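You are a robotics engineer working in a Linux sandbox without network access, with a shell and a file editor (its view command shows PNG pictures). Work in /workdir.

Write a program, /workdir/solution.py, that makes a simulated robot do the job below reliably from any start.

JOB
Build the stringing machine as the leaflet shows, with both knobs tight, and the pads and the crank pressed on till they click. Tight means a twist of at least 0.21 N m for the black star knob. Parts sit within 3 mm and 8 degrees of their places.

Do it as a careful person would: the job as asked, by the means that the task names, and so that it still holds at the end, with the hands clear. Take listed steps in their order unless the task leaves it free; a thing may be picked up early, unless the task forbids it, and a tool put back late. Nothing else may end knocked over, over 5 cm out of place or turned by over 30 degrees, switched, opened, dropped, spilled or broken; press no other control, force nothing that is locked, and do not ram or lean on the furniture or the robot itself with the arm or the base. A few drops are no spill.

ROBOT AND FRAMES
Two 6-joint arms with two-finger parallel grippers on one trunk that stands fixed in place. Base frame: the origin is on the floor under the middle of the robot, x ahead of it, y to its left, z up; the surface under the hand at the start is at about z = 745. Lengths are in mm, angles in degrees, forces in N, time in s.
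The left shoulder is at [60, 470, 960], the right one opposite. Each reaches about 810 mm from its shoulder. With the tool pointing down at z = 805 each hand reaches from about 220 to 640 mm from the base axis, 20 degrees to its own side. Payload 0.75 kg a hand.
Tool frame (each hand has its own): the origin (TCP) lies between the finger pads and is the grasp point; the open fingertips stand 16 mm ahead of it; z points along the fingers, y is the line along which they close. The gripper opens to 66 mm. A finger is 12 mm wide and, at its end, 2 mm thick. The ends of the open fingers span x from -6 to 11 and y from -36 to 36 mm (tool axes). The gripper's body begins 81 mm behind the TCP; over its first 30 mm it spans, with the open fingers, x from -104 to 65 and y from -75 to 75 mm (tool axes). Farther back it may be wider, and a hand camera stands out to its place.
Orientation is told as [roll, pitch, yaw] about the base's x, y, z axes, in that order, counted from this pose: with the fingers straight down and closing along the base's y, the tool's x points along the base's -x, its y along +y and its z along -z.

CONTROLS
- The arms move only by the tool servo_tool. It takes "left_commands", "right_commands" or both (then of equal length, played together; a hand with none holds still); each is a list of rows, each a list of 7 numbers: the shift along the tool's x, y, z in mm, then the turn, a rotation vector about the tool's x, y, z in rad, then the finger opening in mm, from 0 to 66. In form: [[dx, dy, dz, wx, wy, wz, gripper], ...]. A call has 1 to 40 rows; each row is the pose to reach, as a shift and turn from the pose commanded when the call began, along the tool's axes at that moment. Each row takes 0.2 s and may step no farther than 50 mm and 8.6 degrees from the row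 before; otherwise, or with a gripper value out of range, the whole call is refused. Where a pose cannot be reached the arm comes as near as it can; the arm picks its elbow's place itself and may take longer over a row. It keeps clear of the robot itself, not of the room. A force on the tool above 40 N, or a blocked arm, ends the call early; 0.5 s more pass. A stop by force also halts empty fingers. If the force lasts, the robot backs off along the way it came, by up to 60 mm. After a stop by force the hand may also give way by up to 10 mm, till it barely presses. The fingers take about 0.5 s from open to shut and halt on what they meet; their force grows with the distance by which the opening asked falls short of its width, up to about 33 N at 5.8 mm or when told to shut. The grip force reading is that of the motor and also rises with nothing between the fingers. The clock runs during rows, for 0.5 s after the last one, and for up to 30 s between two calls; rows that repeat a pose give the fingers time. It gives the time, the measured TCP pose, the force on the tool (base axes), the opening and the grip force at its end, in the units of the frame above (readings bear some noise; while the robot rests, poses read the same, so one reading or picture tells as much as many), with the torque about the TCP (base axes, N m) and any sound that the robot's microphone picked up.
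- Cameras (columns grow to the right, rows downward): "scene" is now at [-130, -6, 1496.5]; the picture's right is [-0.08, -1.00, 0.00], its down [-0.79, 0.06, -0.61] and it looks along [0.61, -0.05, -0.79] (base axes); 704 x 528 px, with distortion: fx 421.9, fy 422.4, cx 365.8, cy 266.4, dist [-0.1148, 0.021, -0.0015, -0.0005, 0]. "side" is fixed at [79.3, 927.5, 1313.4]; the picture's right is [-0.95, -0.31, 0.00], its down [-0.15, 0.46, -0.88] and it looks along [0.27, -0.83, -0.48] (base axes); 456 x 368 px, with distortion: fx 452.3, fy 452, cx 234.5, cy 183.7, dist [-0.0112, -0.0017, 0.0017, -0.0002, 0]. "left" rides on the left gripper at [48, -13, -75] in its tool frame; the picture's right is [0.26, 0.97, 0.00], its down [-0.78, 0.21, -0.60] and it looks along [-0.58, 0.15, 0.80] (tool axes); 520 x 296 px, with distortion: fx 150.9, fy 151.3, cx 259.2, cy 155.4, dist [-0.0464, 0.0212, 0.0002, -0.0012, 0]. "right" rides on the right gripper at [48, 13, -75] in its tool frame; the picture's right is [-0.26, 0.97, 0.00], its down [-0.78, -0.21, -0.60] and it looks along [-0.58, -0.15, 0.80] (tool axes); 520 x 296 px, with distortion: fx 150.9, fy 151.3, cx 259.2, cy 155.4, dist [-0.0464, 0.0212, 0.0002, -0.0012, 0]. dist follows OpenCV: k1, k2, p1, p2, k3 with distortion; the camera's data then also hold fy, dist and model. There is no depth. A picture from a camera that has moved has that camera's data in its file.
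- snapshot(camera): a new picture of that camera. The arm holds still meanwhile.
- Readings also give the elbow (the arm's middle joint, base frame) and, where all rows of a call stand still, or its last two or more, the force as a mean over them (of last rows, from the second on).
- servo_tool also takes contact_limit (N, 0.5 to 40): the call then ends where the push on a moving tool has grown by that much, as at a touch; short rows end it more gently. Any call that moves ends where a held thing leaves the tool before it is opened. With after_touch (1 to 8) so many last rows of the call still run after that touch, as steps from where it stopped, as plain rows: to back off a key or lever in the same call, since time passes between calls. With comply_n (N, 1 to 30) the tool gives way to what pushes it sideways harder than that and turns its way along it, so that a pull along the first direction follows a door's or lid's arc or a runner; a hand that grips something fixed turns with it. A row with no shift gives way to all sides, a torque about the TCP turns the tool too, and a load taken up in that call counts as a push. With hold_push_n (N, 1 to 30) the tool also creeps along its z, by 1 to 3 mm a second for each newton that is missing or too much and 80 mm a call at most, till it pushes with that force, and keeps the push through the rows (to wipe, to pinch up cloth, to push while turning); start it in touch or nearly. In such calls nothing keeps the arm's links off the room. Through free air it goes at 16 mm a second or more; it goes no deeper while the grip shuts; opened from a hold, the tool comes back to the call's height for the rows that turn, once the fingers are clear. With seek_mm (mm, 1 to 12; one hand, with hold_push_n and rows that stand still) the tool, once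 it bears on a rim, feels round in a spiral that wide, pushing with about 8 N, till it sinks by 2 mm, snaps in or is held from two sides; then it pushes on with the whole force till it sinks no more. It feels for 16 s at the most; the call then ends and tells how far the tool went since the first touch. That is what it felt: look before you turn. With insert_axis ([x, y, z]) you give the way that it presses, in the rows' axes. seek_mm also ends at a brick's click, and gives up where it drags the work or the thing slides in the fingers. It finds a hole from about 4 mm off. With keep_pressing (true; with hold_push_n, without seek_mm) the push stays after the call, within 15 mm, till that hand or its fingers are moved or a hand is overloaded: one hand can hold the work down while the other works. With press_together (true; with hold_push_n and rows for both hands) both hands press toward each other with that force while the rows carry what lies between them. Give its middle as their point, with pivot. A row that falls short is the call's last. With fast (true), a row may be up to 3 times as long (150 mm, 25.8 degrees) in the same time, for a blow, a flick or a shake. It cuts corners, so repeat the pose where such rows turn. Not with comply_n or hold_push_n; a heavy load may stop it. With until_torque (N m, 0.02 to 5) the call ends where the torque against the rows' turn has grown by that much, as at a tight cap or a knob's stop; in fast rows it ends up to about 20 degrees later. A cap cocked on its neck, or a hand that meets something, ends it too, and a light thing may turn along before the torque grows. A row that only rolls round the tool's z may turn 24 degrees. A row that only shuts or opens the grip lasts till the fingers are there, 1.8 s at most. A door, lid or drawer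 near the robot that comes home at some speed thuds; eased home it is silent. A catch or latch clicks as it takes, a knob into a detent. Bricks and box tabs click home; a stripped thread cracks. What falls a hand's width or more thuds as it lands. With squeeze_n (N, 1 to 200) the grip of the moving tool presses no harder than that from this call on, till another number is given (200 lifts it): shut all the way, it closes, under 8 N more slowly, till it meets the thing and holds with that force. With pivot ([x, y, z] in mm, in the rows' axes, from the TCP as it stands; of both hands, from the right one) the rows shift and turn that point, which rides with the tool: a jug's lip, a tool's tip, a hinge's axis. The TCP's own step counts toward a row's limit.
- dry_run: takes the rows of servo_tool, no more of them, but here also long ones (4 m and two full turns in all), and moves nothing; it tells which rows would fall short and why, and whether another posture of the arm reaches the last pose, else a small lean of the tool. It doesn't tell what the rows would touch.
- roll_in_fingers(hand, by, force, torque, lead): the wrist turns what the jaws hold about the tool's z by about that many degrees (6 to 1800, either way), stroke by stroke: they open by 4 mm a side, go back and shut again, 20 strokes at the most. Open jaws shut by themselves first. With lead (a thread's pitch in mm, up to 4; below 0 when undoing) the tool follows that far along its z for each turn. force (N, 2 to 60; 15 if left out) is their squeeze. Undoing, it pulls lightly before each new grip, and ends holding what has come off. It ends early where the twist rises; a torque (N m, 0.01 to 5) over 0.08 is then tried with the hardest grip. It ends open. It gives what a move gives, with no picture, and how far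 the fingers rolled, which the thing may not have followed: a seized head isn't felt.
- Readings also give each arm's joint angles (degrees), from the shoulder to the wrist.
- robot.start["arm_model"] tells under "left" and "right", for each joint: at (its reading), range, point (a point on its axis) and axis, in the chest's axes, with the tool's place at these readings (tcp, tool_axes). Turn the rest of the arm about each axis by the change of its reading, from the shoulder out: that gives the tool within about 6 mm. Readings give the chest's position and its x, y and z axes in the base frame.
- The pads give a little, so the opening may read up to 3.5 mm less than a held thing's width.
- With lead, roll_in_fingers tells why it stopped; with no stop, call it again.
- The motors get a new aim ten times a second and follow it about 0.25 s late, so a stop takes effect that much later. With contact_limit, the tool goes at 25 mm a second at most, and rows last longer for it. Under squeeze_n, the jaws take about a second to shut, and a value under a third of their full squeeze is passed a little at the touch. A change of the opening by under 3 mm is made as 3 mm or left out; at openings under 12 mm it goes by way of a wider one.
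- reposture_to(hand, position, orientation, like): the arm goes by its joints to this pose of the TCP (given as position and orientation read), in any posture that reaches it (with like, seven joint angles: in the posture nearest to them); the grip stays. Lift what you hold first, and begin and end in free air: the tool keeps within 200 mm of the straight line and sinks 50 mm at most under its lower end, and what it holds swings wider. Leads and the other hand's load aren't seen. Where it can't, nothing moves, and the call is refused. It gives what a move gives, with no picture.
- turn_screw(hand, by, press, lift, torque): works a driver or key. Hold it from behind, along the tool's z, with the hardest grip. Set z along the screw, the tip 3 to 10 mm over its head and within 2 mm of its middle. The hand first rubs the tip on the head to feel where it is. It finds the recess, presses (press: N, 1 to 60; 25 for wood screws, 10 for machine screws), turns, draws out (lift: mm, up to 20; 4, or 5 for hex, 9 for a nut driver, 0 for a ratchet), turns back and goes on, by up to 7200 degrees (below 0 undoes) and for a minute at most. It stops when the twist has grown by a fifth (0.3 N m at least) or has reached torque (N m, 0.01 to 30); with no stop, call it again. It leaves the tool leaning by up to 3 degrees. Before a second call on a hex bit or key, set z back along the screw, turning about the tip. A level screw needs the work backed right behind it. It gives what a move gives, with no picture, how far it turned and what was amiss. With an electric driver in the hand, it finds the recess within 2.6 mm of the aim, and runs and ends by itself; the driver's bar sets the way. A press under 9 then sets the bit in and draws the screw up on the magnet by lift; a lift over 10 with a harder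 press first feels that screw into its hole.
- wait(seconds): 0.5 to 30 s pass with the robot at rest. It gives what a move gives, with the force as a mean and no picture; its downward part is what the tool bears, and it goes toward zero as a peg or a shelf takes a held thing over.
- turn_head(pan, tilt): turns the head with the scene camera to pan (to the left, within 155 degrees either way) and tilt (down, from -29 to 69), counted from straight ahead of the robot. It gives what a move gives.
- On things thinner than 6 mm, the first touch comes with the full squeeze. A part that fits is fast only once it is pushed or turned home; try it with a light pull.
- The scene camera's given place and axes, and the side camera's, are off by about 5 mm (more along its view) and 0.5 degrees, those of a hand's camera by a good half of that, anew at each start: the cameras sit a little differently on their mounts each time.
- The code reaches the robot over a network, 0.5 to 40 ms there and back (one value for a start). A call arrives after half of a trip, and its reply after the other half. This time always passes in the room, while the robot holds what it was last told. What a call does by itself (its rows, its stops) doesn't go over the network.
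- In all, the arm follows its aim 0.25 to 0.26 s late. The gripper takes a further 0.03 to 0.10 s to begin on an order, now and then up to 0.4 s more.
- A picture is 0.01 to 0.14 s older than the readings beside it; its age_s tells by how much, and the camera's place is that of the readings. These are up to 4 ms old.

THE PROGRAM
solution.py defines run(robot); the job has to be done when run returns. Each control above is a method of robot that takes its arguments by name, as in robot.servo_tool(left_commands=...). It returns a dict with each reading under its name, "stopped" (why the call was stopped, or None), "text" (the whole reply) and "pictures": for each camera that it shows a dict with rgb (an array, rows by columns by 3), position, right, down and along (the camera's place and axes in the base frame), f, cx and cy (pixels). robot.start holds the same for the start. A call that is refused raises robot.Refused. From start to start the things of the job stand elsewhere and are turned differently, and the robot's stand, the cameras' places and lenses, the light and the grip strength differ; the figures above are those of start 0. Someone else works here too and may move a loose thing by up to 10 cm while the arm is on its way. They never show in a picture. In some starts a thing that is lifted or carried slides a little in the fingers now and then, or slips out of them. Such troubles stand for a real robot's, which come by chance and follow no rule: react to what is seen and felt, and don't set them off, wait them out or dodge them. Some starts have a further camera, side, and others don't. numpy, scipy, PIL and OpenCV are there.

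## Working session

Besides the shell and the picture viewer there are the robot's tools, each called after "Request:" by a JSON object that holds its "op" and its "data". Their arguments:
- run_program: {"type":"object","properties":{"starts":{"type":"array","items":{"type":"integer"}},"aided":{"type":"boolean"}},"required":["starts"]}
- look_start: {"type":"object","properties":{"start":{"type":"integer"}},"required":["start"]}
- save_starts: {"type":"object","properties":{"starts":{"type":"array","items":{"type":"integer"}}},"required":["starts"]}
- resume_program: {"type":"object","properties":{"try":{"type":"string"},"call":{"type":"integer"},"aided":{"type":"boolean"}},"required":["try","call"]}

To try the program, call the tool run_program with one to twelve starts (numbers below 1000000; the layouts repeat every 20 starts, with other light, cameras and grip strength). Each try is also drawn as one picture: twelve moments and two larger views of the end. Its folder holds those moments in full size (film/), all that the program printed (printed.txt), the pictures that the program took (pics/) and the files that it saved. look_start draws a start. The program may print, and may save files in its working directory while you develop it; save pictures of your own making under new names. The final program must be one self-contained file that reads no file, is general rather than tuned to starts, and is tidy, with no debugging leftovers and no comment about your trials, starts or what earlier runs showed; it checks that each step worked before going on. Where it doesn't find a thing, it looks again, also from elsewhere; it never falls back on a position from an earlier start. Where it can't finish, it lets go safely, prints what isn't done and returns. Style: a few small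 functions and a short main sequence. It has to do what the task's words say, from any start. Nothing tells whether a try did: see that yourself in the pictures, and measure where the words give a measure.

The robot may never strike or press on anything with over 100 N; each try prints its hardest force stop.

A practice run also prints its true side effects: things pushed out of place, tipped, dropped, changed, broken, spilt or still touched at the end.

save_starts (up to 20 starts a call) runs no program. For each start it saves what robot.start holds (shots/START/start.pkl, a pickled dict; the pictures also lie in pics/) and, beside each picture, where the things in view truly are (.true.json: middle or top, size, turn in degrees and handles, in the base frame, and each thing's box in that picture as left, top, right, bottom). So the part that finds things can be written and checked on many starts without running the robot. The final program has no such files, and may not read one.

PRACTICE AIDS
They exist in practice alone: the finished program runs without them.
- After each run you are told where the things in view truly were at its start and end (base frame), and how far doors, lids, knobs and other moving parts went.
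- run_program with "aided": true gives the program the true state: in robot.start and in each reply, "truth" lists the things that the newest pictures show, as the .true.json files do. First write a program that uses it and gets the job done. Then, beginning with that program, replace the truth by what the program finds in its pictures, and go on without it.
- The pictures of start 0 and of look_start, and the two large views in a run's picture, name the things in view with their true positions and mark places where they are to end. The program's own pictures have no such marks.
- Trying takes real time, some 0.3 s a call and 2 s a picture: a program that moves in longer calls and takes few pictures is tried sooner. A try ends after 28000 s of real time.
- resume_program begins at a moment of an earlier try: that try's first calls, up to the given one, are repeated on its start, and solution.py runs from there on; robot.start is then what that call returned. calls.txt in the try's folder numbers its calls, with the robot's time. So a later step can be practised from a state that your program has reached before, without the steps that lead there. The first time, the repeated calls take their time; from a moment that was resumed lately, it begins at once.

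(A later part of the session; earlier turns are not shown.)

View /workdir/v/sc0.png

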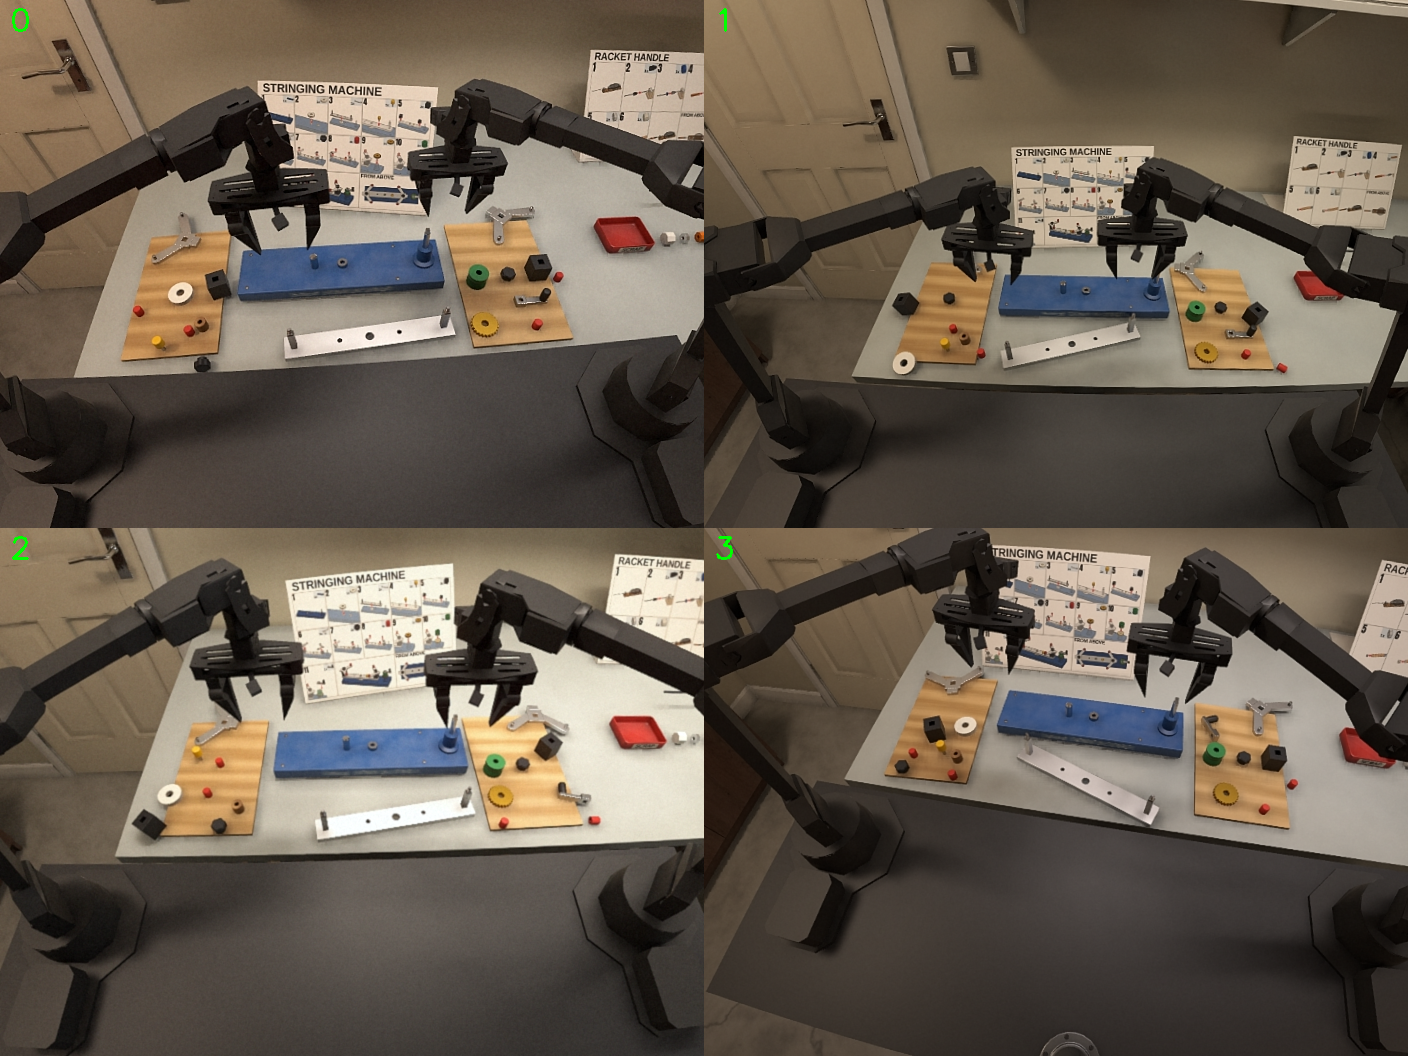

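View /workdir/v/sc1.png

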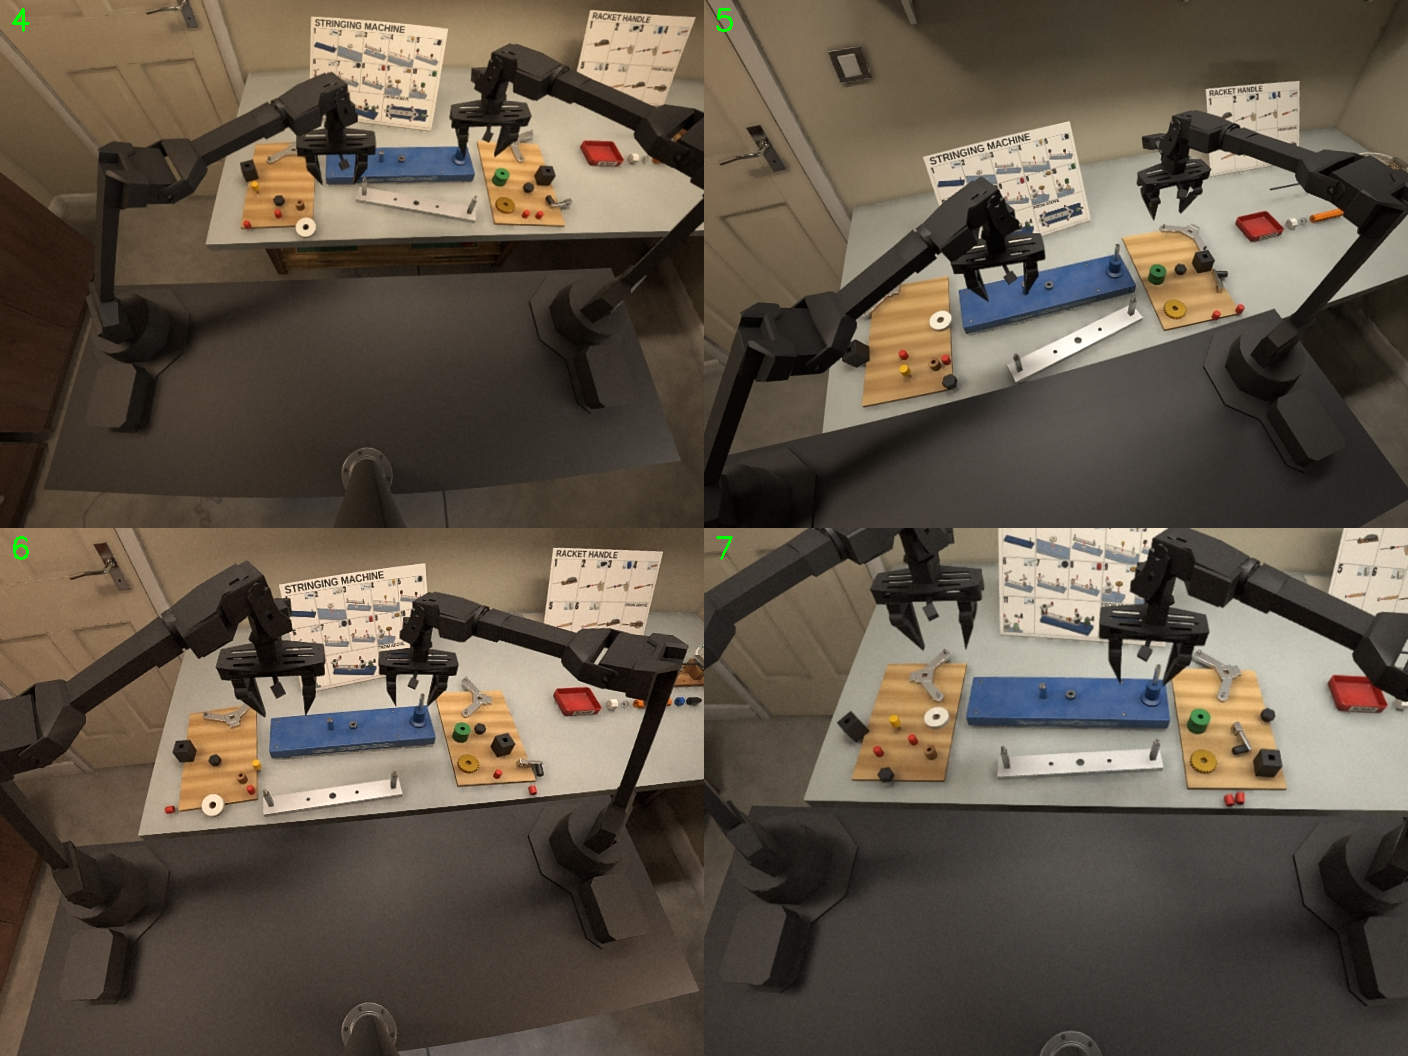

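View /workdir/v/sc2.png

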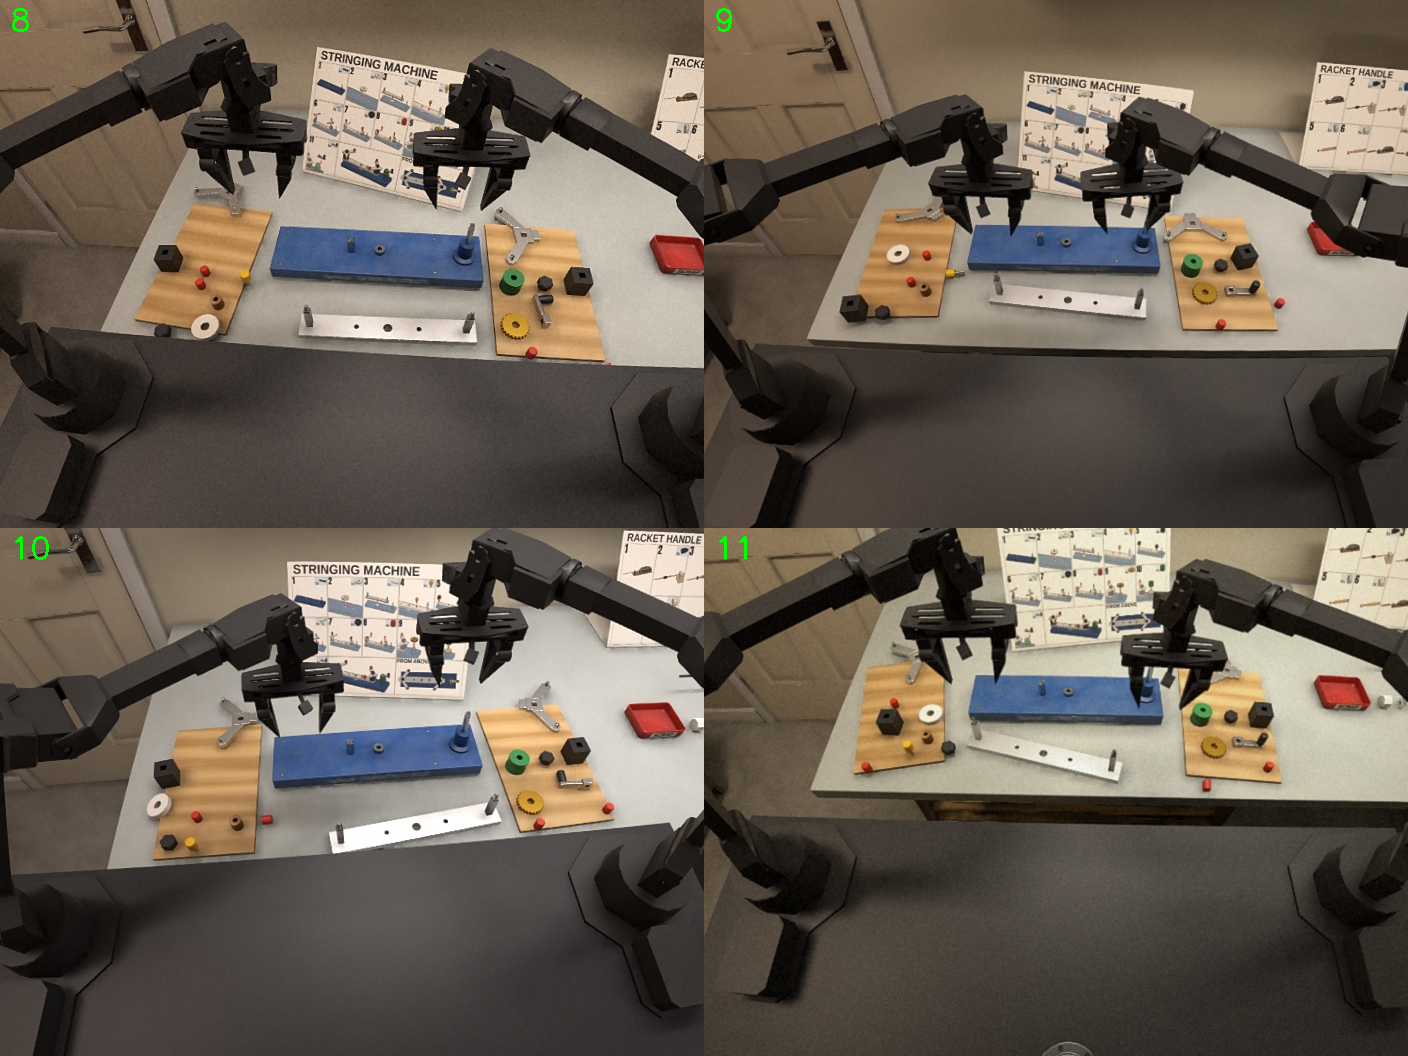

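View /workdir/v/sc3.png

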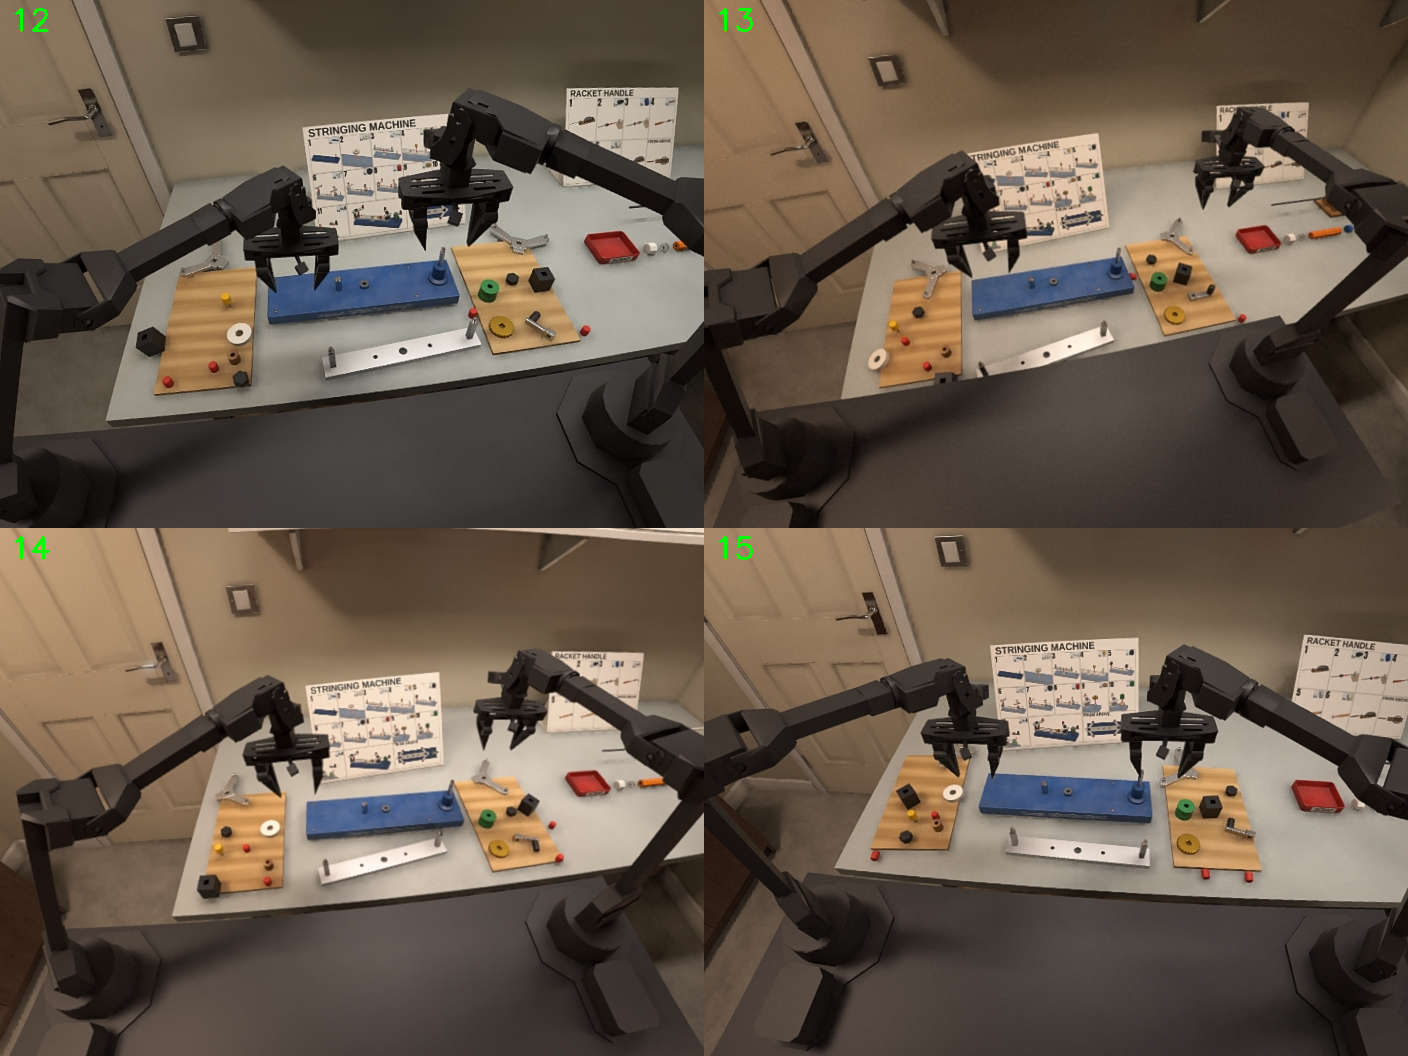

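View /workdir/v/sc4.png

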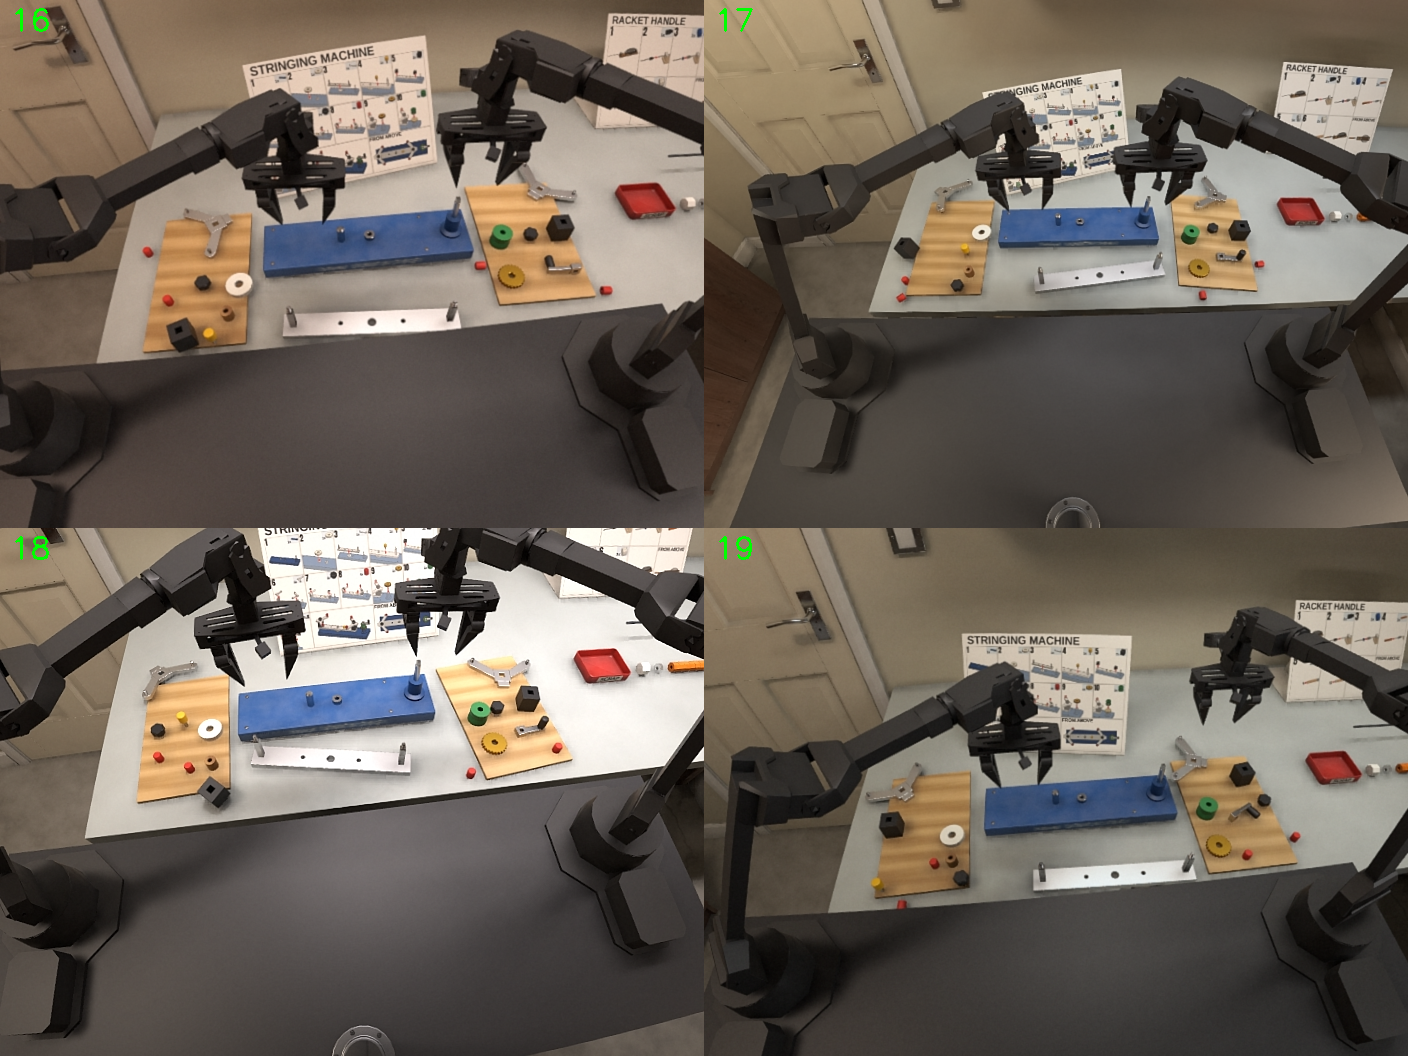

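```bash
cd /workdir; python3 -c "
import json,collections
D=collections.defaultdict(list)
for i in range(20):
    seen=[]
    for c in ['scene','side','left','right']:
        for t in json.load(open(f'shots/{i}/pics/000_{c}.true.json'))['things']:
            k=(t['name'],tuple(t['centre']))
            if k in seen: continue
            seen.append(k)
            D[t['name']].append((i,t))
for n,l in D.items():
    print(n,len(l))
    for i,t in l: print('  ',i,[int(x) for x in t['centre']],[int(x) for x in t['size']],'y',int(t['yaw']),'t',t['tilt'],[int(x) for x in t['foot_top_z']],{k:v for k,v in t.items() if k not in 'name centre size yaw tilt foot_top_z box'.split()} or '')
"
```

```text
white bearing ring 20
   0 [398, 371, 760] [54, 54, 12] y -71 t 0 [754, 766] 
   1 [271, 392, 758] [54, 54, 12] y -53 t 15 [742, 773] 
   2 [380, 423, 760] [54, 54, 12] y 2 t 0 [754, 766] 
   3 [425, 370, 760] [54, 54, 12] y 93 t 0 [754, 766] 
   4 [370, 141, 757] [54, 54, 12] y -6 t 14 [744, 770] 
   5 [425, 144, 760] [54, 54, 12] y -97 t 0 [754, 766] 
   6 [294, 328, 759] [54, 54, 12] y -114 t 18 [742, 776] 
   7 [438, 311, 760] [54, 54, 12] y 90 t 0 [754, 766] 
   8 [240, 342, 760] [54, 54, 12] y 173 t 0 [754, 766] 
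   9 [460, 416, 760] [54, 54, 12] y 72 t 0 [754, 766] 
   10 [349, 379, 759] [54, 54, 12] y 9 t 18 [744, 774] 
   11 [485, 331, 760] [54, 54, 12] y 151 t 0 [754, 766] 
   12 [402, 203, 760] [54, 54, 12] y -149 t 0 [754, 766] 
   13 [302, 381, 759] [54, 54, 12] y 6 t 17 [744, 773] 
   14 [469, 192, 760] [54, 54, 12] y 158 t 0 [754, 766] 
   15 [479, 376, 760] [54, 54, 12] y 138 t 0 [754, 766] 
   16 [358, 191, 760] [54, 54, 12] y 46 t 0 [754, 766] 
   17 [474, 244, 760] [54, 54, 12] y 74 t 0 [754, 766] 
   18 [462, 257, 760] [54, 54, 12] y 92 t 0 [754, 766] 
   19 [378, 214, 760] [54, 54, 12] y 141 t 0 [754, 766] 
turntable bar 20
   0 [269, -31, 786] [340, 48, 82] y 95 t 0 [745, 827] 
   1 [339, 0, 786] [340, 48, 82] y 106 t 0 [745, 827] 
   2 [311, -78, 786] [340, 48, 82] y -81 t 0 [745, 827] 
   3 [320, 58, 786] [340, 48, 82] y -111 t 0 [745, 827] 
   4 [442, -166, 786] [340, 48, 82] y 75 t 0 [745, 827] 
   5 [279, -162, 786] [340, 48, 82] y -77 t 0 [745, 827] 
   6 [289, 34, 786] [340, 48, 82] y -87 t 0 [745, 827] 
   7 [330, -8, 786] [340, 48, 82] y 95 t 0 [745, 827] 
   8 [268, -10, 786] [340, 48, 82] y -89 t 0 [745, 827] 
   9 [345, 8, 786] [340, 48, 82] y -96 t 0 [745, 827] 
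   10 [256, -141, 786] [340, 48, 82] y -83 t 0 [745, 827] 
   11 [381, 66, 786] [340, 48, 82] y -105 t 0 [745, 827] 
   12 [314, -144, 786] [340, 48, 82] y -85 t 0 [745, 827] 
   13 [239, -32, 786] [340, 48, 82] y 100 t 0 [745, 827] 
   14 [338, -109, 786] [340, 48, 82] y 100 t 0 [745, 827] 
   15 [330, 30, 786] [340, 48, 82] y -92 t 0 [745, 827] 
   16 [246, -67, 786] [340, 48, 82] y -94 t 0 [745, 827] 
   17 [327, -81, 786] [340, 48, 82] y -83 t 0 [745, 827] 
   18 [347, -5, 786] [340, 48, 82] y 78 t 0 [745, 827] 
   19 [247, -133, 786] [340, 48, 82] y -92 t 0 [745, 827] 
yellow lock pin 20
   0 [268, 383, 775] [20, 20, 42] y 95 t 0 [754, 796] 
   1 [313, 297, 775] [20, 20, 42] y 96 t 0 [754, 796] 
   2 [484, 374, 775] [20, 20, 42] y 153 t 0 [754, 796] 
   3 [340, 396, 775] [20, 20, 42] y 66 t 0 [754, 796] 
   4 [500, 289, 775] [20, 20, 42] y 88 t 0 [754, 796] 
   5 [298, 225, 775] [20, 20, 42] y 64 t 0 [754, 796] 
   6 [391, 220, 766] [20, 20, 42] y -124 t 0 [745, 787] 
   7 [410, 392, 775] [20, 20, 42] y -59 t 0 [754, 796] 
   8 [355, 286, 766] [20, 20, 42] y -125 t 0 [745, 787] 
   9 [414, 268, 755] [20, 20, 42] y 7 t 92 [743, 767] 
   10 [241, 287, 775] [20, 20, 42] y 155 t 0 [754, 796] 
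   11 [375, 353, 775] [20, 20, 42] y 135 t 0 [754, 796] 
   12 [487, 234, 775] [20, 20, 42] y 81 t 0 [754, 796] 
   13 [378, 340, 775] [20, 20, 42] y -11 t 0 [754, 796] 
   14 [396, 316, 775] [20, 20, 42] y -127 t 0 [754, 796] 
   15 [382, 450, 775] [20, 20, 42] y -72 t 0 [754, 796] 
   16 [238, 234, 775] [20, 20, 42] y -86 t 0 [754, 796] 
   17 [403, 275, 775] [20, 20, 42] y 178 t 0 [754, 796] 
   18 [487, 315, 775] [20, 20, 42] y -158 t 0 [754, 796] 
   19 [257, 353, 775] [20, 20, 42] y 169 t 0 [754, 796] 
black tower 40
   0 [405, 284, 776] [40, 40, 45] y 18 t 0 [754, 799] 
   0 [396, -413, 776] [40, 40, 45] y 90 t 0 [754, 799] 
   1 [435, 438, 773] [40, 40, 45] y 83 t 18 [745, 802] 
   1 [421, -475, 776] [40, 40, 45] y -59 t 0 [754, 799] 
   2 [297, 444, 773] [40, 40, 45] y -31 t 12 [745, 801] 
   2 [481, -454, 776] [40, 40, 45] y -58 t 0 [754, 799] 
   3 [391, 434, 776] [40, 40, 45] y 115 t 0 [754, 799] 
   3 [446, -363, 776] [40, 40, 45] y 90 t 0 [754, 799] 
   4 [569, 318, 776] [40, 40, 45] y 107 t 0 [754, 799] 
   4 [523, -568, 776] [40, 40, 45] y 86 t 0 [754, 799] 
   5 [380, 343, 773] [40, 40, 45] y 95 t 19 [745, 801] 
   5 [399, -560, 776] [40, 40, 45] y 86 t 0 [754, 799] 
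   6 [459, 419, 776] [40, 40, 45] y -94 t 0 [754, 799] 
   6 [384, -423, 776] [40, 40, 45] y 11 t 0 [754, 799] 
   7 [404, 490, 773] [40, 40, 45] y -44 t 12 [745, 801] 
   7 [325, -392, 776] [40, 40, 45] y 176 t 0 [754, 799] 
   8 [389, 466, 776] [40, 40, 45] y 3 t 0 [754, 799] 
   8 [390, -398, 776] [40, 40, 45] y 89 t 0 [754, 799] 
   9 [297, 464, 776] [40, 40, 45] y 99 t 0 [754, 799] 
   9 [461, -403, 776] [40, 40, 45] y 15 t 0 [754, 799] 
   10 [417, 366, 776] [40, 40, 45] y -172 t 0 [754, 799] 
   10 [400, -518, 776] [40, 40, 45] y 92 t 0 [754, 799] 
   11 [448, 415, 776] [40, 40, 45] y -3 t 0 [754, 799] 
   11 [490, -428, 776] [40, 40, 45] y 86 t 0 [754, 799] 
   12 [398, 395, 772] [40, 40, 45] y -83 t 16 [745, 799] 
   12 [446, -513, 776] [40, 40, 45] y 90 t 0 [754, 799] 
   13 [207, 206, 772] [40, 40, 45] y 173 t 14 [745, 798] 
   13 [394, -451, 776] [40, 40, 45] y 56 t 0 [754, 799] 
   14 [292, 325, 776] [40, 40, 45] y 90 t 0 [754, 799] 
   14 [460, -561, 776] [40, 40, 45] y 33 t 0 [754, 799] 
   15 [447, 488, 776] [40, 40, 45] y 46 t 0 [754, 799] 
   15 [469, -302, 776] [40, 40, 45] y -84 t 0 [754, 799] 
   16 [247, 289, 776] [40, 40, 45] y 20 t 0 [754, 799] 
   16 [417, -509, 776] [40, 40, 45] y 88 t 0 [754, 799] 
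   17 [418, 447, 772] [40, 40, 45] y 73 t 17 [745, 800] 
   17 [453, -487, 776] [40, 40, 45] y 87 t 0 [754, 799] 
   18 [290, 237, 773] [40, 40, 45] y -43 t 13 [745, 801] 
   18 [440, -473, 776] [40, 40, 45] y 169 t 0 [754, 799] 
   19 [409, 352, 776] [40, 40, 45] y 93 t 0 [754, 799] 
   19 [477, -496, 776] [40, 40, 45] y 99 t 0 [754, 799] 
support fork 40
   0 [558, 400, 765] [90, 162, 22] y 74 t 0 [754, 776] 
   0 [564, -386, 765] [90, 162, 22] y -140 t 0 [754, 776] 
   1 [638, 313, 763] [90, 162, 22] y -84 t 5 [745, 781] 
   1 [597, -343, 765] [90, 162, 22] y -100 t 0 [754, 776] 
   2 [601, 345, 765] [90, 162, 22] y 80 t 0 [754, 776] 
   2 [591, -459, 765] [90, 162, 22] y 177 t 0 [754, 776] 
   3 [570, 454, 765] [90, 162, 22] y 15 t 0 [754, 776] 
   3 [610, -360, 765] [90, 162, 22] y -131 t 0 [754, 776] 
   4 [656, 195, 765] [90, 162, 22] y 178 t 0 [754, 776] 
   4 [683, -527, 765] [90, 162, 22] y -120 t 0 [754, 776] 
   5 [567, 290, 765] [90, 162, 22] y 79 t 0 [754, 776] 
   5 [526, -590, 765] [90, 162, 22] y 121 t 0 [754, 776] 
   6 [587, 309, 765] [90, 162, 22] y 18 t 0 [754, 776] 
   6 [576, -409, 765] [90, 162, 22] y 75 t 0 [754, 776] 
   7 [565, 354, 765] [90, 162, 22] y -87 t 0 [754, 776] 
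   7 [588, -346, 765] [90, 162, 22] y 105 t 0 [754, 776] 
   8 [609, 403, 760] [90, 162, 22] y 149 t 6 [740, 781] 
   8 [521, -298, 765] [90, 162, 22] y 94 t 0 [754, 776] 
   9 [613, 380, 765] [90, 162, 22] y 51 t 0 [754, 776] 
   9 [569, -302, 765] [90, 162, 22] y -178 t 0 [754, 776] 
   10 [574, 233, 764] [90, 162, 22] y 95 t 6 [744, 783] 
   10 [558, -487, 765] [90, 162, 22] y -100 t 0 [754, 776] 
   11 [673, 414, 765] [90, 162, 22] y 120 t 0 [754, 776] 
   11 [653, -375, 765] [90, 162, 22] y 64 t 0 [754, 776] 
   12 [648, 294, 761] [90, 162, 22] y 61 t 7 [739, 784] 
   12 [598, -522, 765] [90, 162, 22] y -25 t 0 [754, 776] 
   13 [558, 262, 765] [90, 162, 22] y 110 t 0 [754, 776] 
   13 [560, -502, 765] [90, 162, 22] y -99 t 0 [754, 776] 
   14 [626, 330, 764] [90, 162, 22] y -66 t 5 [745, 784] 
   14 [601, -483, 765] [90, 162, 22] y -85 t 0 [754, 776] 
   15 [652, 408, 764] [90, 162, 22] y 91 t 5 [745, 782] 
   15 [611, -250, 765] [90, 162, 22] y 66 t 0 [754, 776] 
   16 [524, 262, 765] [90, 162, 22] y 118 t 0 [754, 776] 
   16 [557, -522, 765] [90, 162, 22] y -50 t 0 [754, 776] 
   17 [646, 380, 761] [90, 162, 22] y -119 t 8 [738, 784] 
   17 [611, -453, 765] [90, 162, 22] y 65 t 6 [745, 785] 
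   18 [661, 390, 761] [90, 162, 22] y -137 t 8 [739, 784] 
   18 [541, -445, 765] [90, 162, 22] y -9 t 0 [754, 776] 
   19 [532, 358, 765] [90, 162, 22] y 39 t 0 [754, 776] 
   19 [552, -385, 765] [90, 162, 22] y 69 t 0 [754, 776] 
toothed wheel 20
   0 [276, -266, 759] [56, 56, 10] y 161 t 0 [754, 764] 
   1 [320, -325, 759] [56, 56, 10] y 44 t 0 [754, 764] 
   2 [355, -313, 759] [56, 56, 10] y 88 t 0 [754, 764] 
   3 [340, -252, 759] [56, 56, 10] y 41 t 0 [754, 764] 
   4 [427, -423, 759] [56, 56, 10] y 86 t 0 [754, 764] 
   5 [291, -420, 759] [56, 56, 10] y -58 t 0 [754, 764] 
   6 [347, -321, 759] [56, 56, 10] y 88 t 0 [754, 764] 
   7 [337, -264, 759] [56, 56, 10] y 91 t 0 [754, 764] 
   8 [287, -257, 759] [56, 56, 10] y 89 t 0 [754, 764] 
   9 [369, -296, 759] [56, 56, 10] y -176 t 0 [754, 764] 
   10 [290, -384, 759] [56, 56, 10] y 92 t 0 [754, 764] 
   11 [407, -308, 759] [56, 56, 10] y 84 t 0 [754, 764] 
   12 [341, -374, 759] [56, 56, 10] y 90 t 0 [754, 764] 
   13 [279, -381, 759] [56, 56, 10] y -54 t 0 [754, 764] 
   14 [333, -422, 759] [56, 56, 10] y 91 t 0 [754, 764] 
   15 [365, -236, 759] [56, 56, 10] y 90 t 0 [754, 764] 
   16 [316, -367, 759] [56, 56, 10] y 88 t 0 [754, 764] 
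   17 [341, -347, 759] [56, 56, 10] y 12 t 0 [754, 764] 
   18 [338, -365, 759] [56, 56, 10] y 174 t 0 [754, 764] 
   19 [291, -374, 759] [56, 56, 10] y 90 t 0 [754, 764] 
green string drum 20
   0 [386, -274, 771] [44, 44, 34] y 90 t 0 [754, 788] 
   1 [435, -320, 771] [44, 44, 34] y 89 t 0 [754, 788] 
   2 [431, -311, 771] [44, 44, 34] y 91 t 0 [754, 788] 
   3 [436, -224, 771] [44, 44, 34] y 90 t 0 [754, 788] 
   4 [522, -428, 771] [44, 44, 34] y 86 t 0 [754, 788] 
   5 [399, -420, 771] [44, 44, 34] y 86 t 0 [754, 788] 
   6 [442, -324, 771] [44, 44, 34] y 88 t 0 [754, 788] 
   7 [432, -263, 771] [44, 44, 34] y 91 t 0 [754, 788] 
   8 [382, -259, 771] [44, 44, 34] y 89 t 0 [754, 788] 
   9 [436, -274, 771] [44, 44, 34] y 90 t 0 [754, 788] 
   10 [385, -380, 771] [44, 44, 34] y 92 t 0 [754, 788] 
   11 [490, -289, 771] [44, 44, 34] y 86 t 0 [754, 788] 
   12 [436, -374, 771] [44, 44, 34] y 90 t 0 [754, 788] 
   13 [386, -374, 771] [44, 44, 34] y 90 t 0 [754, 788] 
   14 [428, -419, 771] [44, 44, 34] y 91 t 0 [754, 788] 
   15 [460, -236, 771] [44, 44, 34] y 90 t 0 [754, 788] 
   16 [411, -370, 771] [44, 44, 34] y 88 t 0 [754, 788] 
   17 [445, -342, 771] [44, 44, 34] y 83 t 0 [754, 788] 
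   18 [414, -347, 771] [44, 44, 34] y 96 t 0 [754, 788] 
   19 [386, -374, 771] [44, 44, 34] y 90 t 0 [754, 788] 
black star knob 40
   0 [230, 297, 759] [32, 28, 22] y 100 t 90 [745, 773] 
   0 [391, -345, 765] [32, 28, 22] y 90 t 0 [754, 776] 
   1 [464, 329, 765] [32, 28, 22] y 161 t 0 [754, 776] 
   1 [451, -393, 765] [32, 28, 22] y 89 t 0 [754, 776] 
   2 [294, 293, 765] [32, 28, 22] y 140 t 0 [754, 776] 
   2 [438, -382, 765] [32, 28, 22] y 91 t 0 [754, 776] 
   3 [280, 476, 765] [32, 28, 22] y 12 t 0 [754, 776] 
   3 [441, -295, 765] [32, 28, 22] y 90 t 0 [754, 776] 
   4 [458, 220, 765] [32, 28, 22] y 0 t 0 [754, 776] 
   4 [484, -507, 765] [32, 28, 22] y 27 t 0 [754, 776] 
   5 [254, 135, 765] [32, 28, 22] y -110 t 0 [754, 776] 
   5 [399, -491, 765] [32, 28, 22] y 86 t 0 [754, 776] 
   6 [425, 336, 765] [32, 28, 22] y 14 t 0 [754, 776] 
   6 [453, -382, 765] [32, 28, 22] y -147 t 0 [754, 776] 
   7 [286, 388, 765] [32, 28, 22] y 131 t 0 [754, 776] 
   7 [458, -426, 765] [32, 28, 22] y -153 t 0 [754, 776] 
   8 [224, 427, 756] [32, 28, 22] y -140 t 0 [745, 767] 
   8 [386, -330, 765] [32, 28, 22] y 89 t 0 [754, 776] 
   9 [295, 403, 765] [32, 28, 22] y 168 t 0 [754, 776] 
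   9 [441, -345, 765] [32, 28, 22] y 90 t 0 [754, 776] 
   10 [257, 340, 765] [32, 28, 22] y 179 t 0 [754, 776] 
   10 [393, -451, 765] [32, 28, 22] y 92 t 0 [754, 776] 
   11 [391, 274, 757] [32, 28, 22] y -92 t 6 [744, 770] 
   11 [490, -360, 765] [32, 28, 22] y 86 t 0 [754, 776] 
   12 [288, 192, 765] [32, 28, 22] y -78 t 0 [754, 776] 
   12 [466, -447, 765] [32, 28, 22] y 60 t 0 [754, 776] 
   13 [421, 286, 765] [32, 28, 22] y 64 t 0 [754, 776] 
   13 [473, -387, 765] [32, 28, 22] y 161 t 0 [754, 776] 
   14 [465, 313, 765] [32, 28, 22] y -138 t 0 [754, 776] 
   14 [449, -504, 765] [32, 28, 22] y -174 t 0 [754, 776] 
   15 [327, 452, 765] [32, 28, 22] y 154 t 0 [754, 776] 
   15 [536, -373, 765] [32, 28, 22] y 14 t 0 [754, 776] 
   16 [367, 265, 765] [32, 28, 22] y -112 t 0 [754, 776] 
   16 [414, -441, 765] [32, 28, 22] y 88 t 0 [754, 776] 
   17 [299, 284, 765] [32, 28, 22] y -173 t 0 [754, 776] 
   17 [470, -415, 765] [32, 28, 22] y 14 t 0 [754, 776] 
   18 [475, 377, 765] [32, 28, 22] y -21 t 0 [754, 776] 
   18 [430, -398, 765] [32, 28, 22] y 177 t 0 [754, 776] 
   19 [266, 185, 765] [32, 28, 22] y 135 t 0 [754, 776] 
   19 [398, -526, 765] [32, 28, 22] y -119 t 0 [754, 776] 
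red side pad 80
   0 [303, 334, 764] [18, 18, 20] y 141 t 0 [754, 774] 
   0 [357, 455, 764] [18, 18, 20] y 106 t 0 [754, 774] 
   0 [383, -464, 755] [18, 18, 20] y -12 t 0 [745, 765] 
   0 [264, -373, 764] [18, 18, 20] y -9 t 0 [754, 774] 
   1 [370, 296, 764] [18, 18, 20] y -42 t 0 [754, 774] 
   1 [309, 216, 755] [18, 18, 20] y 140 t 0 [745, 765] 
   1 [278, -507, 754] [18, 18, 20] y -39 t 90 [741, 766] 
   1 [311, -422, 764] [18, 18, 20] y -17 t 0 [754, 774] 
   2 [467, 323, 764] [18, 18, 20] y 30 t 0 [754, 774] 
   2 [382, 336, 764] [18, 18, 20] y -53 t 0 [754, 774] 
   2 [285, -304, 764] [18, 18, 20] y 8 t 0 [754, 774] 
   2 [288, -514, 754] [18, 18, 20] y -2 t 90 [743, 765] 
   3 [281, 354, 764] [18, 18, 20] y -11 t 0 [754, 774] 
   3 [324, 467, 764] [18, 18, 20] y -7 t 0 [754, 774] 
   3 [313, -335, 764] [18, 18, 20] y -158 t 0 [754, 774] 
   3 [397, -413, 755] [18, 18, 20] y 85 t 0 [745, 765] 
   4 [383, 302, 764] [18, 18, 20] y 16 t 0 [754, 774] 
   4 [415, 220, 764] [18, 18, 20] y 57 t 0 [754, 774] 
   4 [387, -513, 764] [18, 18, 20] y -89 t 0 [754, 774] 
   4 [391, -473, 764] [18, 18, 20] y -14 t 0 [754, 774] 
   5 [313, 139, 764] [18, 18, 20] y 57 t 0 [754, 774] 
   5 [352, 235, 764] [18, 18, 20] y 111 t 0 [754, 774] 
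   5 [238, -577, 764] [18, 18, 20] y 117 t 0 [754, 774] 
   5 [240, -508, 764] [18, 18, 20] y 176 t 0 [754, 774] 
   6 [296, 442, 754] [18, 18, 20] y -172 t 90 [743, 765] 
   6 [326, 235, 764] [18, 18, 20] y 128 t 0 [754, 774] 
   6 [305, -388, 764] [18, 18, 20] y 75 t 0 [754, 774] 
   6 [252, -470, 754] [18, 18, 20] y -95 t 90 [743, 765] 
   7 [377, 352, 764] [18, 18, 20] y 18 t 0 [754, 774] 
   7 [346, 421, 764] [18, 18, 20] y 87 t 0 [754, 774] 
   7 [253, -330, 754] [18, 18, 20] y -98 t 90 [742, 766] 
   7 [249, -307, 754] [18, 18, 20] y 94 t 90 [741, 766] 
   8 [371, 382, 764] [18, 18, 20] y -158 t 0 [754, 774] 
   8 [338, 382, 764] [18, 18, 20] y -97 t 0 [754, 774] 
   8 [229, -280, 764] [18, 18, 20] y -165 t 0 [754, 774] 
   8 [206, -429, 754] [18, 18, 20] y 114 t 90 [743, 765] 
   9 [380, 362, 764] [18, 18, 20] y -152 t 0 [754, 774] 
   9 [457, 344, 764] [18, 18, 20] y 139 t 0 [754, 774] 
   9 [287, -315, 764] [18, 18, 20] y -37 t 0 [754, 774] 
   9 [347, -466, 755] [18, 18, 20] y 92 t 0 [745, 765] 
   10 [301, 152, 754] [18, 18, 20] y 2 t 90 [741, 766] 
   10 [313, 293, 764] [18, 18, 20] y 111 t 0 [754, 774] 
   10 [236, -385, 764] [18, 18, 20] y 34 t 0 [754, 774] 
   10 [257, -544, 764] [18, 18, 20] y -135 t 0 [754, 774] 
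   11 [516, 426, 764] [18, 18, 20] y -162 t 0 [754, 774] 
   11 [334, 443, 764] [18, 18, 20] y -30 t 0 [754, 774] 
   11 [356, -421, 764] [18, 18, 20] y 86 t 0 [754, 774] 
   11 [310, -280, 754] [18, 18, 20] y 83 t 90 [743, 765] 
   12 [325, 252, 764] [18, 18, 20] y 121 t 0 [754, 774] 
   12 [300, 344, 764] [18, 18, 20] y -127 t 0 [754, 774] 
   12 [302, -566, 755] [18, 18, 20] y -140 t 0 [745, 765] 
   12 [390, -323, 755] [18, 18, 20] y -82 t 0 [745, 765] 
   13 [260, 255, 764] [18, 18, 20] y -45 t 0 [754, 774] 
   13 [340, 315, 764] [18, 18, 20] y 10 t 0 [754, 774] 
   13 [230, -561, 755] [18, 18, 20] y 148 t 0 [745, 765] 
   13 [430, -313, 758] [18, 18, 20] y -90 t 54 [745, 771] 
   14 [407, 251, 764] [18, 18, 20] y -141 t 0 [754, 774] 
   14 [302, 186, 764] [18, 18, 20] y 128 t 0 [754, 774] 
   14 [394, -616, 755] [18, 18, 20] y -16 t 0 [745, 765] 
   14 [279, -575, 764] [18, 18, 20] y 119 t 0 [754, 774] 
   15 [400, 400, 764] [18, 18, 20] y 0 t 0 [754, 774] 
   15 [275, 520, 754] [18, 18, 20] y 94 t 90 [743, 765] 
   15 [285, -370, 754] [18, 18, 20] y 84 t 90 [743, 765] 
   15 [288, -268, 754] [18, 18, 20] y -86 t 90 [743, 765] 
   16 [472, 404, 755] [18, 18, 20] y -111 t 0 [745, 765] 
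   16 [335, 334, 764] [18, 18, 20] y -75 t 0 [754, 774] 
   16 [354, -311, 754] [18, 18, 20] y 178 t 90 [743, 765] 
   16 [261, -564, 754] [18, 18, 20] y -7 t 90 [743, 765] 
   17 [324, 434, 755] [18, 18, 20] y 23 t 0 [745, 765] 
   17 [272, 434, 754] [18, 18, 20] y -139 t 90 [743, 765] 
   17 [353, -525, 754] [18, 18, 20] y -175 t 90 [742, 766] 
   17 [261, -340, 754] [18, 18, 20] y 89 t 90 [743, 765] 
   18 [402, 369, 764] [18, 18, 20] y -73 t 0 [754, 774] 
   18 [365, 297, 764] [18, 18, 20] y 160 t 0 [754, 774] 
   18 [305, -502, 764] [18, 18, 20] y 96 t 0 [754, 774] 
   18 [273, -295, 755] [18, 18, 20] y -26 t 0 [745, 765] 
   19 [219, 308, 754] [18, 18, 20] y 89 t 90 [743, 765] 
   19 [308, 246, 764] [18, 18, 20] y 45 t 0 [754, 774] 
   19 [295, -566, 755] [18, 18, 20] y 75 t 0 [745, 765] 
   19 [259, -429, 764] [18, 18, 20] y -108 t 0 [754, 774] 
winding crank 20
   0 [324, -379, 774] [71, 22, 40] y -90 t 0 [754, 794] 
   1 [370, -424, 774] [71, 22, 40] y -91 t 0 [754, 794] 
   2 [358, -483, 762] [71, 22, 40] y 78 t 91 [749, 775] 
   3 [526, -230, 764] [71, 22, 40] y 25 t 90 [751, 777] 
   4 [440, -590, 762] [71, 22, 40] y 101 t 90 [750, 774] 
   5 [331, -583, 764] [71, 22, 40] y -20 t 90 [751, 777] 
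   6 [314, -484, 761] [71, 22, 40] y -94 t 100 [741, 781] 
   7 [392, -342, 764] [71, 22, 40] y -162 t 90 [751, 777] 
   8 [324, -326, 764] [71, 22, 40] y 9 t 90 [751, 777] 
   9 [374, -379, 774] [71, 22, 40] y -90 t 0 [754, 794] 
   10 [336, -495, 764] [71, 22, 40] y 84 t 90 [751, 777] 
   11 [421, -390, 774] [71, 22, 40] y -94 t 0 [754, 794] 
   12 [328, -468, 764] [71, 22, 40] y 35 t 90 [751, 777] 
   13 [324, -479, 774] [71, 22, 40] y -90 t 0 [754, 794] 
   14 [337, -503, 764] [71, 22, 40] y -106 t 90 [751, 777] 
   15 [416, -373, 764] [71, 22, 40] y 70 t 90 [751, 777] 
   16 [331, -485, 764] [71, 22, 40] y 84 t 90 [751, 777] 
   17 [371, -439, 774] [71, 22, 40] y -97 t 0 [754, 794] 
   18 [364, -459, 774] [71, 22, 40] y -84 t 0 [754, 794] 
   19 [361, -463, 764] [71, 22, 40] y -62 t 90 [751, 777] 
```

Request:
{"op": "look_start", "data": {"start": 7}}

```text
t: 0.0
left_position: [364.3, 204.7, 1049.2]
left_orientation: [0.7, 0.9, -0.1]
left_contact_force: [1.0, -0.3, -0.2]
left_ft_torque: [0.01, 0.01, -0.03]
left_finger_gap: 66.0
left_grasp_force: 0.0
left_joint angles: [41.1, 9.5, 0.0, 80.0, 0.1, 91.7, 40.9]
left_elbow: [142.0, 399.1, 1245.9]
right_position: [337.8, -100.3, 1007.2]
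right_orientation: [-1.0, 0.6, 0.3]
right_contact_force: [-0.1, 0.9, -0.4]
right_ft_torque: [0.05, -0.05, 0.03]
right_finger_gap: 66.0
right_grasp_force: 0.0
right_joint angles: [53.1, 21.8, 0.0, 70.1, -0.1, 89.3, 52.8]
right_elbow: [160.1, -337.2, 1216.9]
chest position: [-0.1, -0.1, 960.2]
chest axes: [[1.0, 0.0004, 0.0], [-0.0004, 1.0, 0.0], [0.0, 0.0, 1.0]]
head pan, tilt: [0.8, 61.5]
pictures: runs/002_start7/pics/000_scene.png, runs/002_start7/pics/000_right.png, runs/002_start7/pics/000_left.png, runs/002_start7/pics/000_side.png
```

```bash
cd /workdir; cat > geo.py <<'E'
import numpy as np, cv2
from scipy.spatial.transform import Rotation as Rot
def K(p): return np.array([[p['f'],0,p['cx']],[0,p['fy'],p['cy']],[0,0,1.]])
def Rc(p): return np.array([p['right'],p['down'],p['along']],float).T
def ray(p,uv):
    n=cv2.undistortPointsIter(np.array(uv,float).reshape(-1,1,2),K(p),np.array(p['dist'],float),None,None,(3,30,1e-9)).reshape(-1,2)
    return np.c_[n,np.ones(len(n))]@Rc(p).T
def onz(p,uv,z):
    d=ray(p,uv); o=np.array(p['position'])
    return o+d*((z-o[2])/d[:,2])[:,None]
def proj(p,X):
    c=(np.array(X,float).reshape(-1,3)-p['position'])@Rc(p)
    return cv2.projectPoints(c,np.zeros(3),np.zeros(3),K(p),np.array(p['dist'],float))[0].reshape(-1,2)
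E
python3 -c "
from geo import *
import pickle
s=pickle.load(open('shots/0/start.pkl','rb'));p=s['pictures']['scene']
print(onz(p,[(270,205),(432,215)],745))
for z in (950,1000,1030): print(onz(p,[(258,81),(437,86)],z))
print(onz(p,[(243,250),(441,240),(444,282),(239,294)],775))
"
cat > solution.py <<'E'
import numpy as np, cv2, time, os, pickle, sys
from scipy.spatial.transform import Rotation as Rot
R0=np.diag([-1.,1,-1])
def rot(o): return Rot.from_euler('xyz',o,degrees=True).as_matrix()@R0
class Arm:
    def __init__(s,robot,h):
        s.r=robot;s.h=h;s.p=np.array(robot.start[h+'_position']);s.R=rot(robot.start[h+'_orientation']);s.g=66
    def go(s,p,o,g=None,**k):
        R=rot(o); p=np.array(p,float)
        if g is not None:s.g=g
        d=s.R.T@(p-s.p); w=Rot.from_matrix(s.R.T@R).as_rotvec()
        n=int(max(1,np.ceil(np.linalg.norm(d)/30),np.ceil(np.linalg.norm(w)/0.12)))
        rows=[list(d*(i+1)/n)+list(w*(i+1)/n)+[s.g] for i in range(n)]
        t=time.time()
        r=s.r.servo_tool(**{s.h+'_commands':rows},**k)
        print('go',p,o,time.time()-t,list(r.get('pictures',{})));print(r['text'])
        s.p=p;s.R=R
        return r
def run(robot):
    print(os.getcwd(),sys.version,os.cpu_count(),dir(robot))
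    L=Arm(robot,'left');R=Arm(robot,'right')
    R.go([350,-400,1000],[0,0,0])
    L.go([350,400,1000],[0,0,0])
    t=time.time();r=robot.snapshot(camera='scene');print(time.time()-t,r['text'],r.keys())
    robot.turn_head(pan=0,tilt=35)
    robot.snapshot(camera='scene')
    L.go([500,150,1000],[0,-20,0])
    for y in (150,30,-80):
        for x,z in ((690,930),(660,870),(630,810)):
            L.go([x,y,z],[0,-25,0])
            robot.snapshot(camera='left')
        L.go([600,y,950],[0,-25,0])
E
```

```text
[[ 670.77801503  178.48634813  745.        ]
 [ 602.61684654 -229.1701962   745.        ]]
[[ 923.96780991  193.50317188  950.        ]
 [ 859.02421225 -264.61804227  950.        ]]
[[ 827.53891605  175.25036567 1000.        ]
 [ 768.53709311 -240.95673923 1000.        ]]
[[ 769.68157974  164.29868194 1030.        ]
 [ 714.24482162 -226.7599574  1030.        ]]
[[ 497.72393537  223.16738384  775.        ]
 [ 492.61174135 -226.8437156   775.        ]
 [ 375.28532754 -211.13192649  775.        ]
 [ 377.47661146  219.53294044  775.        ]]
```

```bash
cd /workdir; python3 - <<'E'
s=open('solution.py').read()
i=s.index("    L.go([500,150,1000]")
s=s[:i]+'''    L.go([500,150,1000],[0,-40,0])
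    for y in (140,50,-40,-130):
        for x,z in ((670,970),(635,890),(600,815)):
            L.go([x+y*0.16,y,z],[0,-50,-9])
            robot.snapshot(camera='left')
        L.go([600+y*.16,y,950],[0,-50,-9])
'''
open('solution.py','w').write(s)
E
```

```text
(no output)
```

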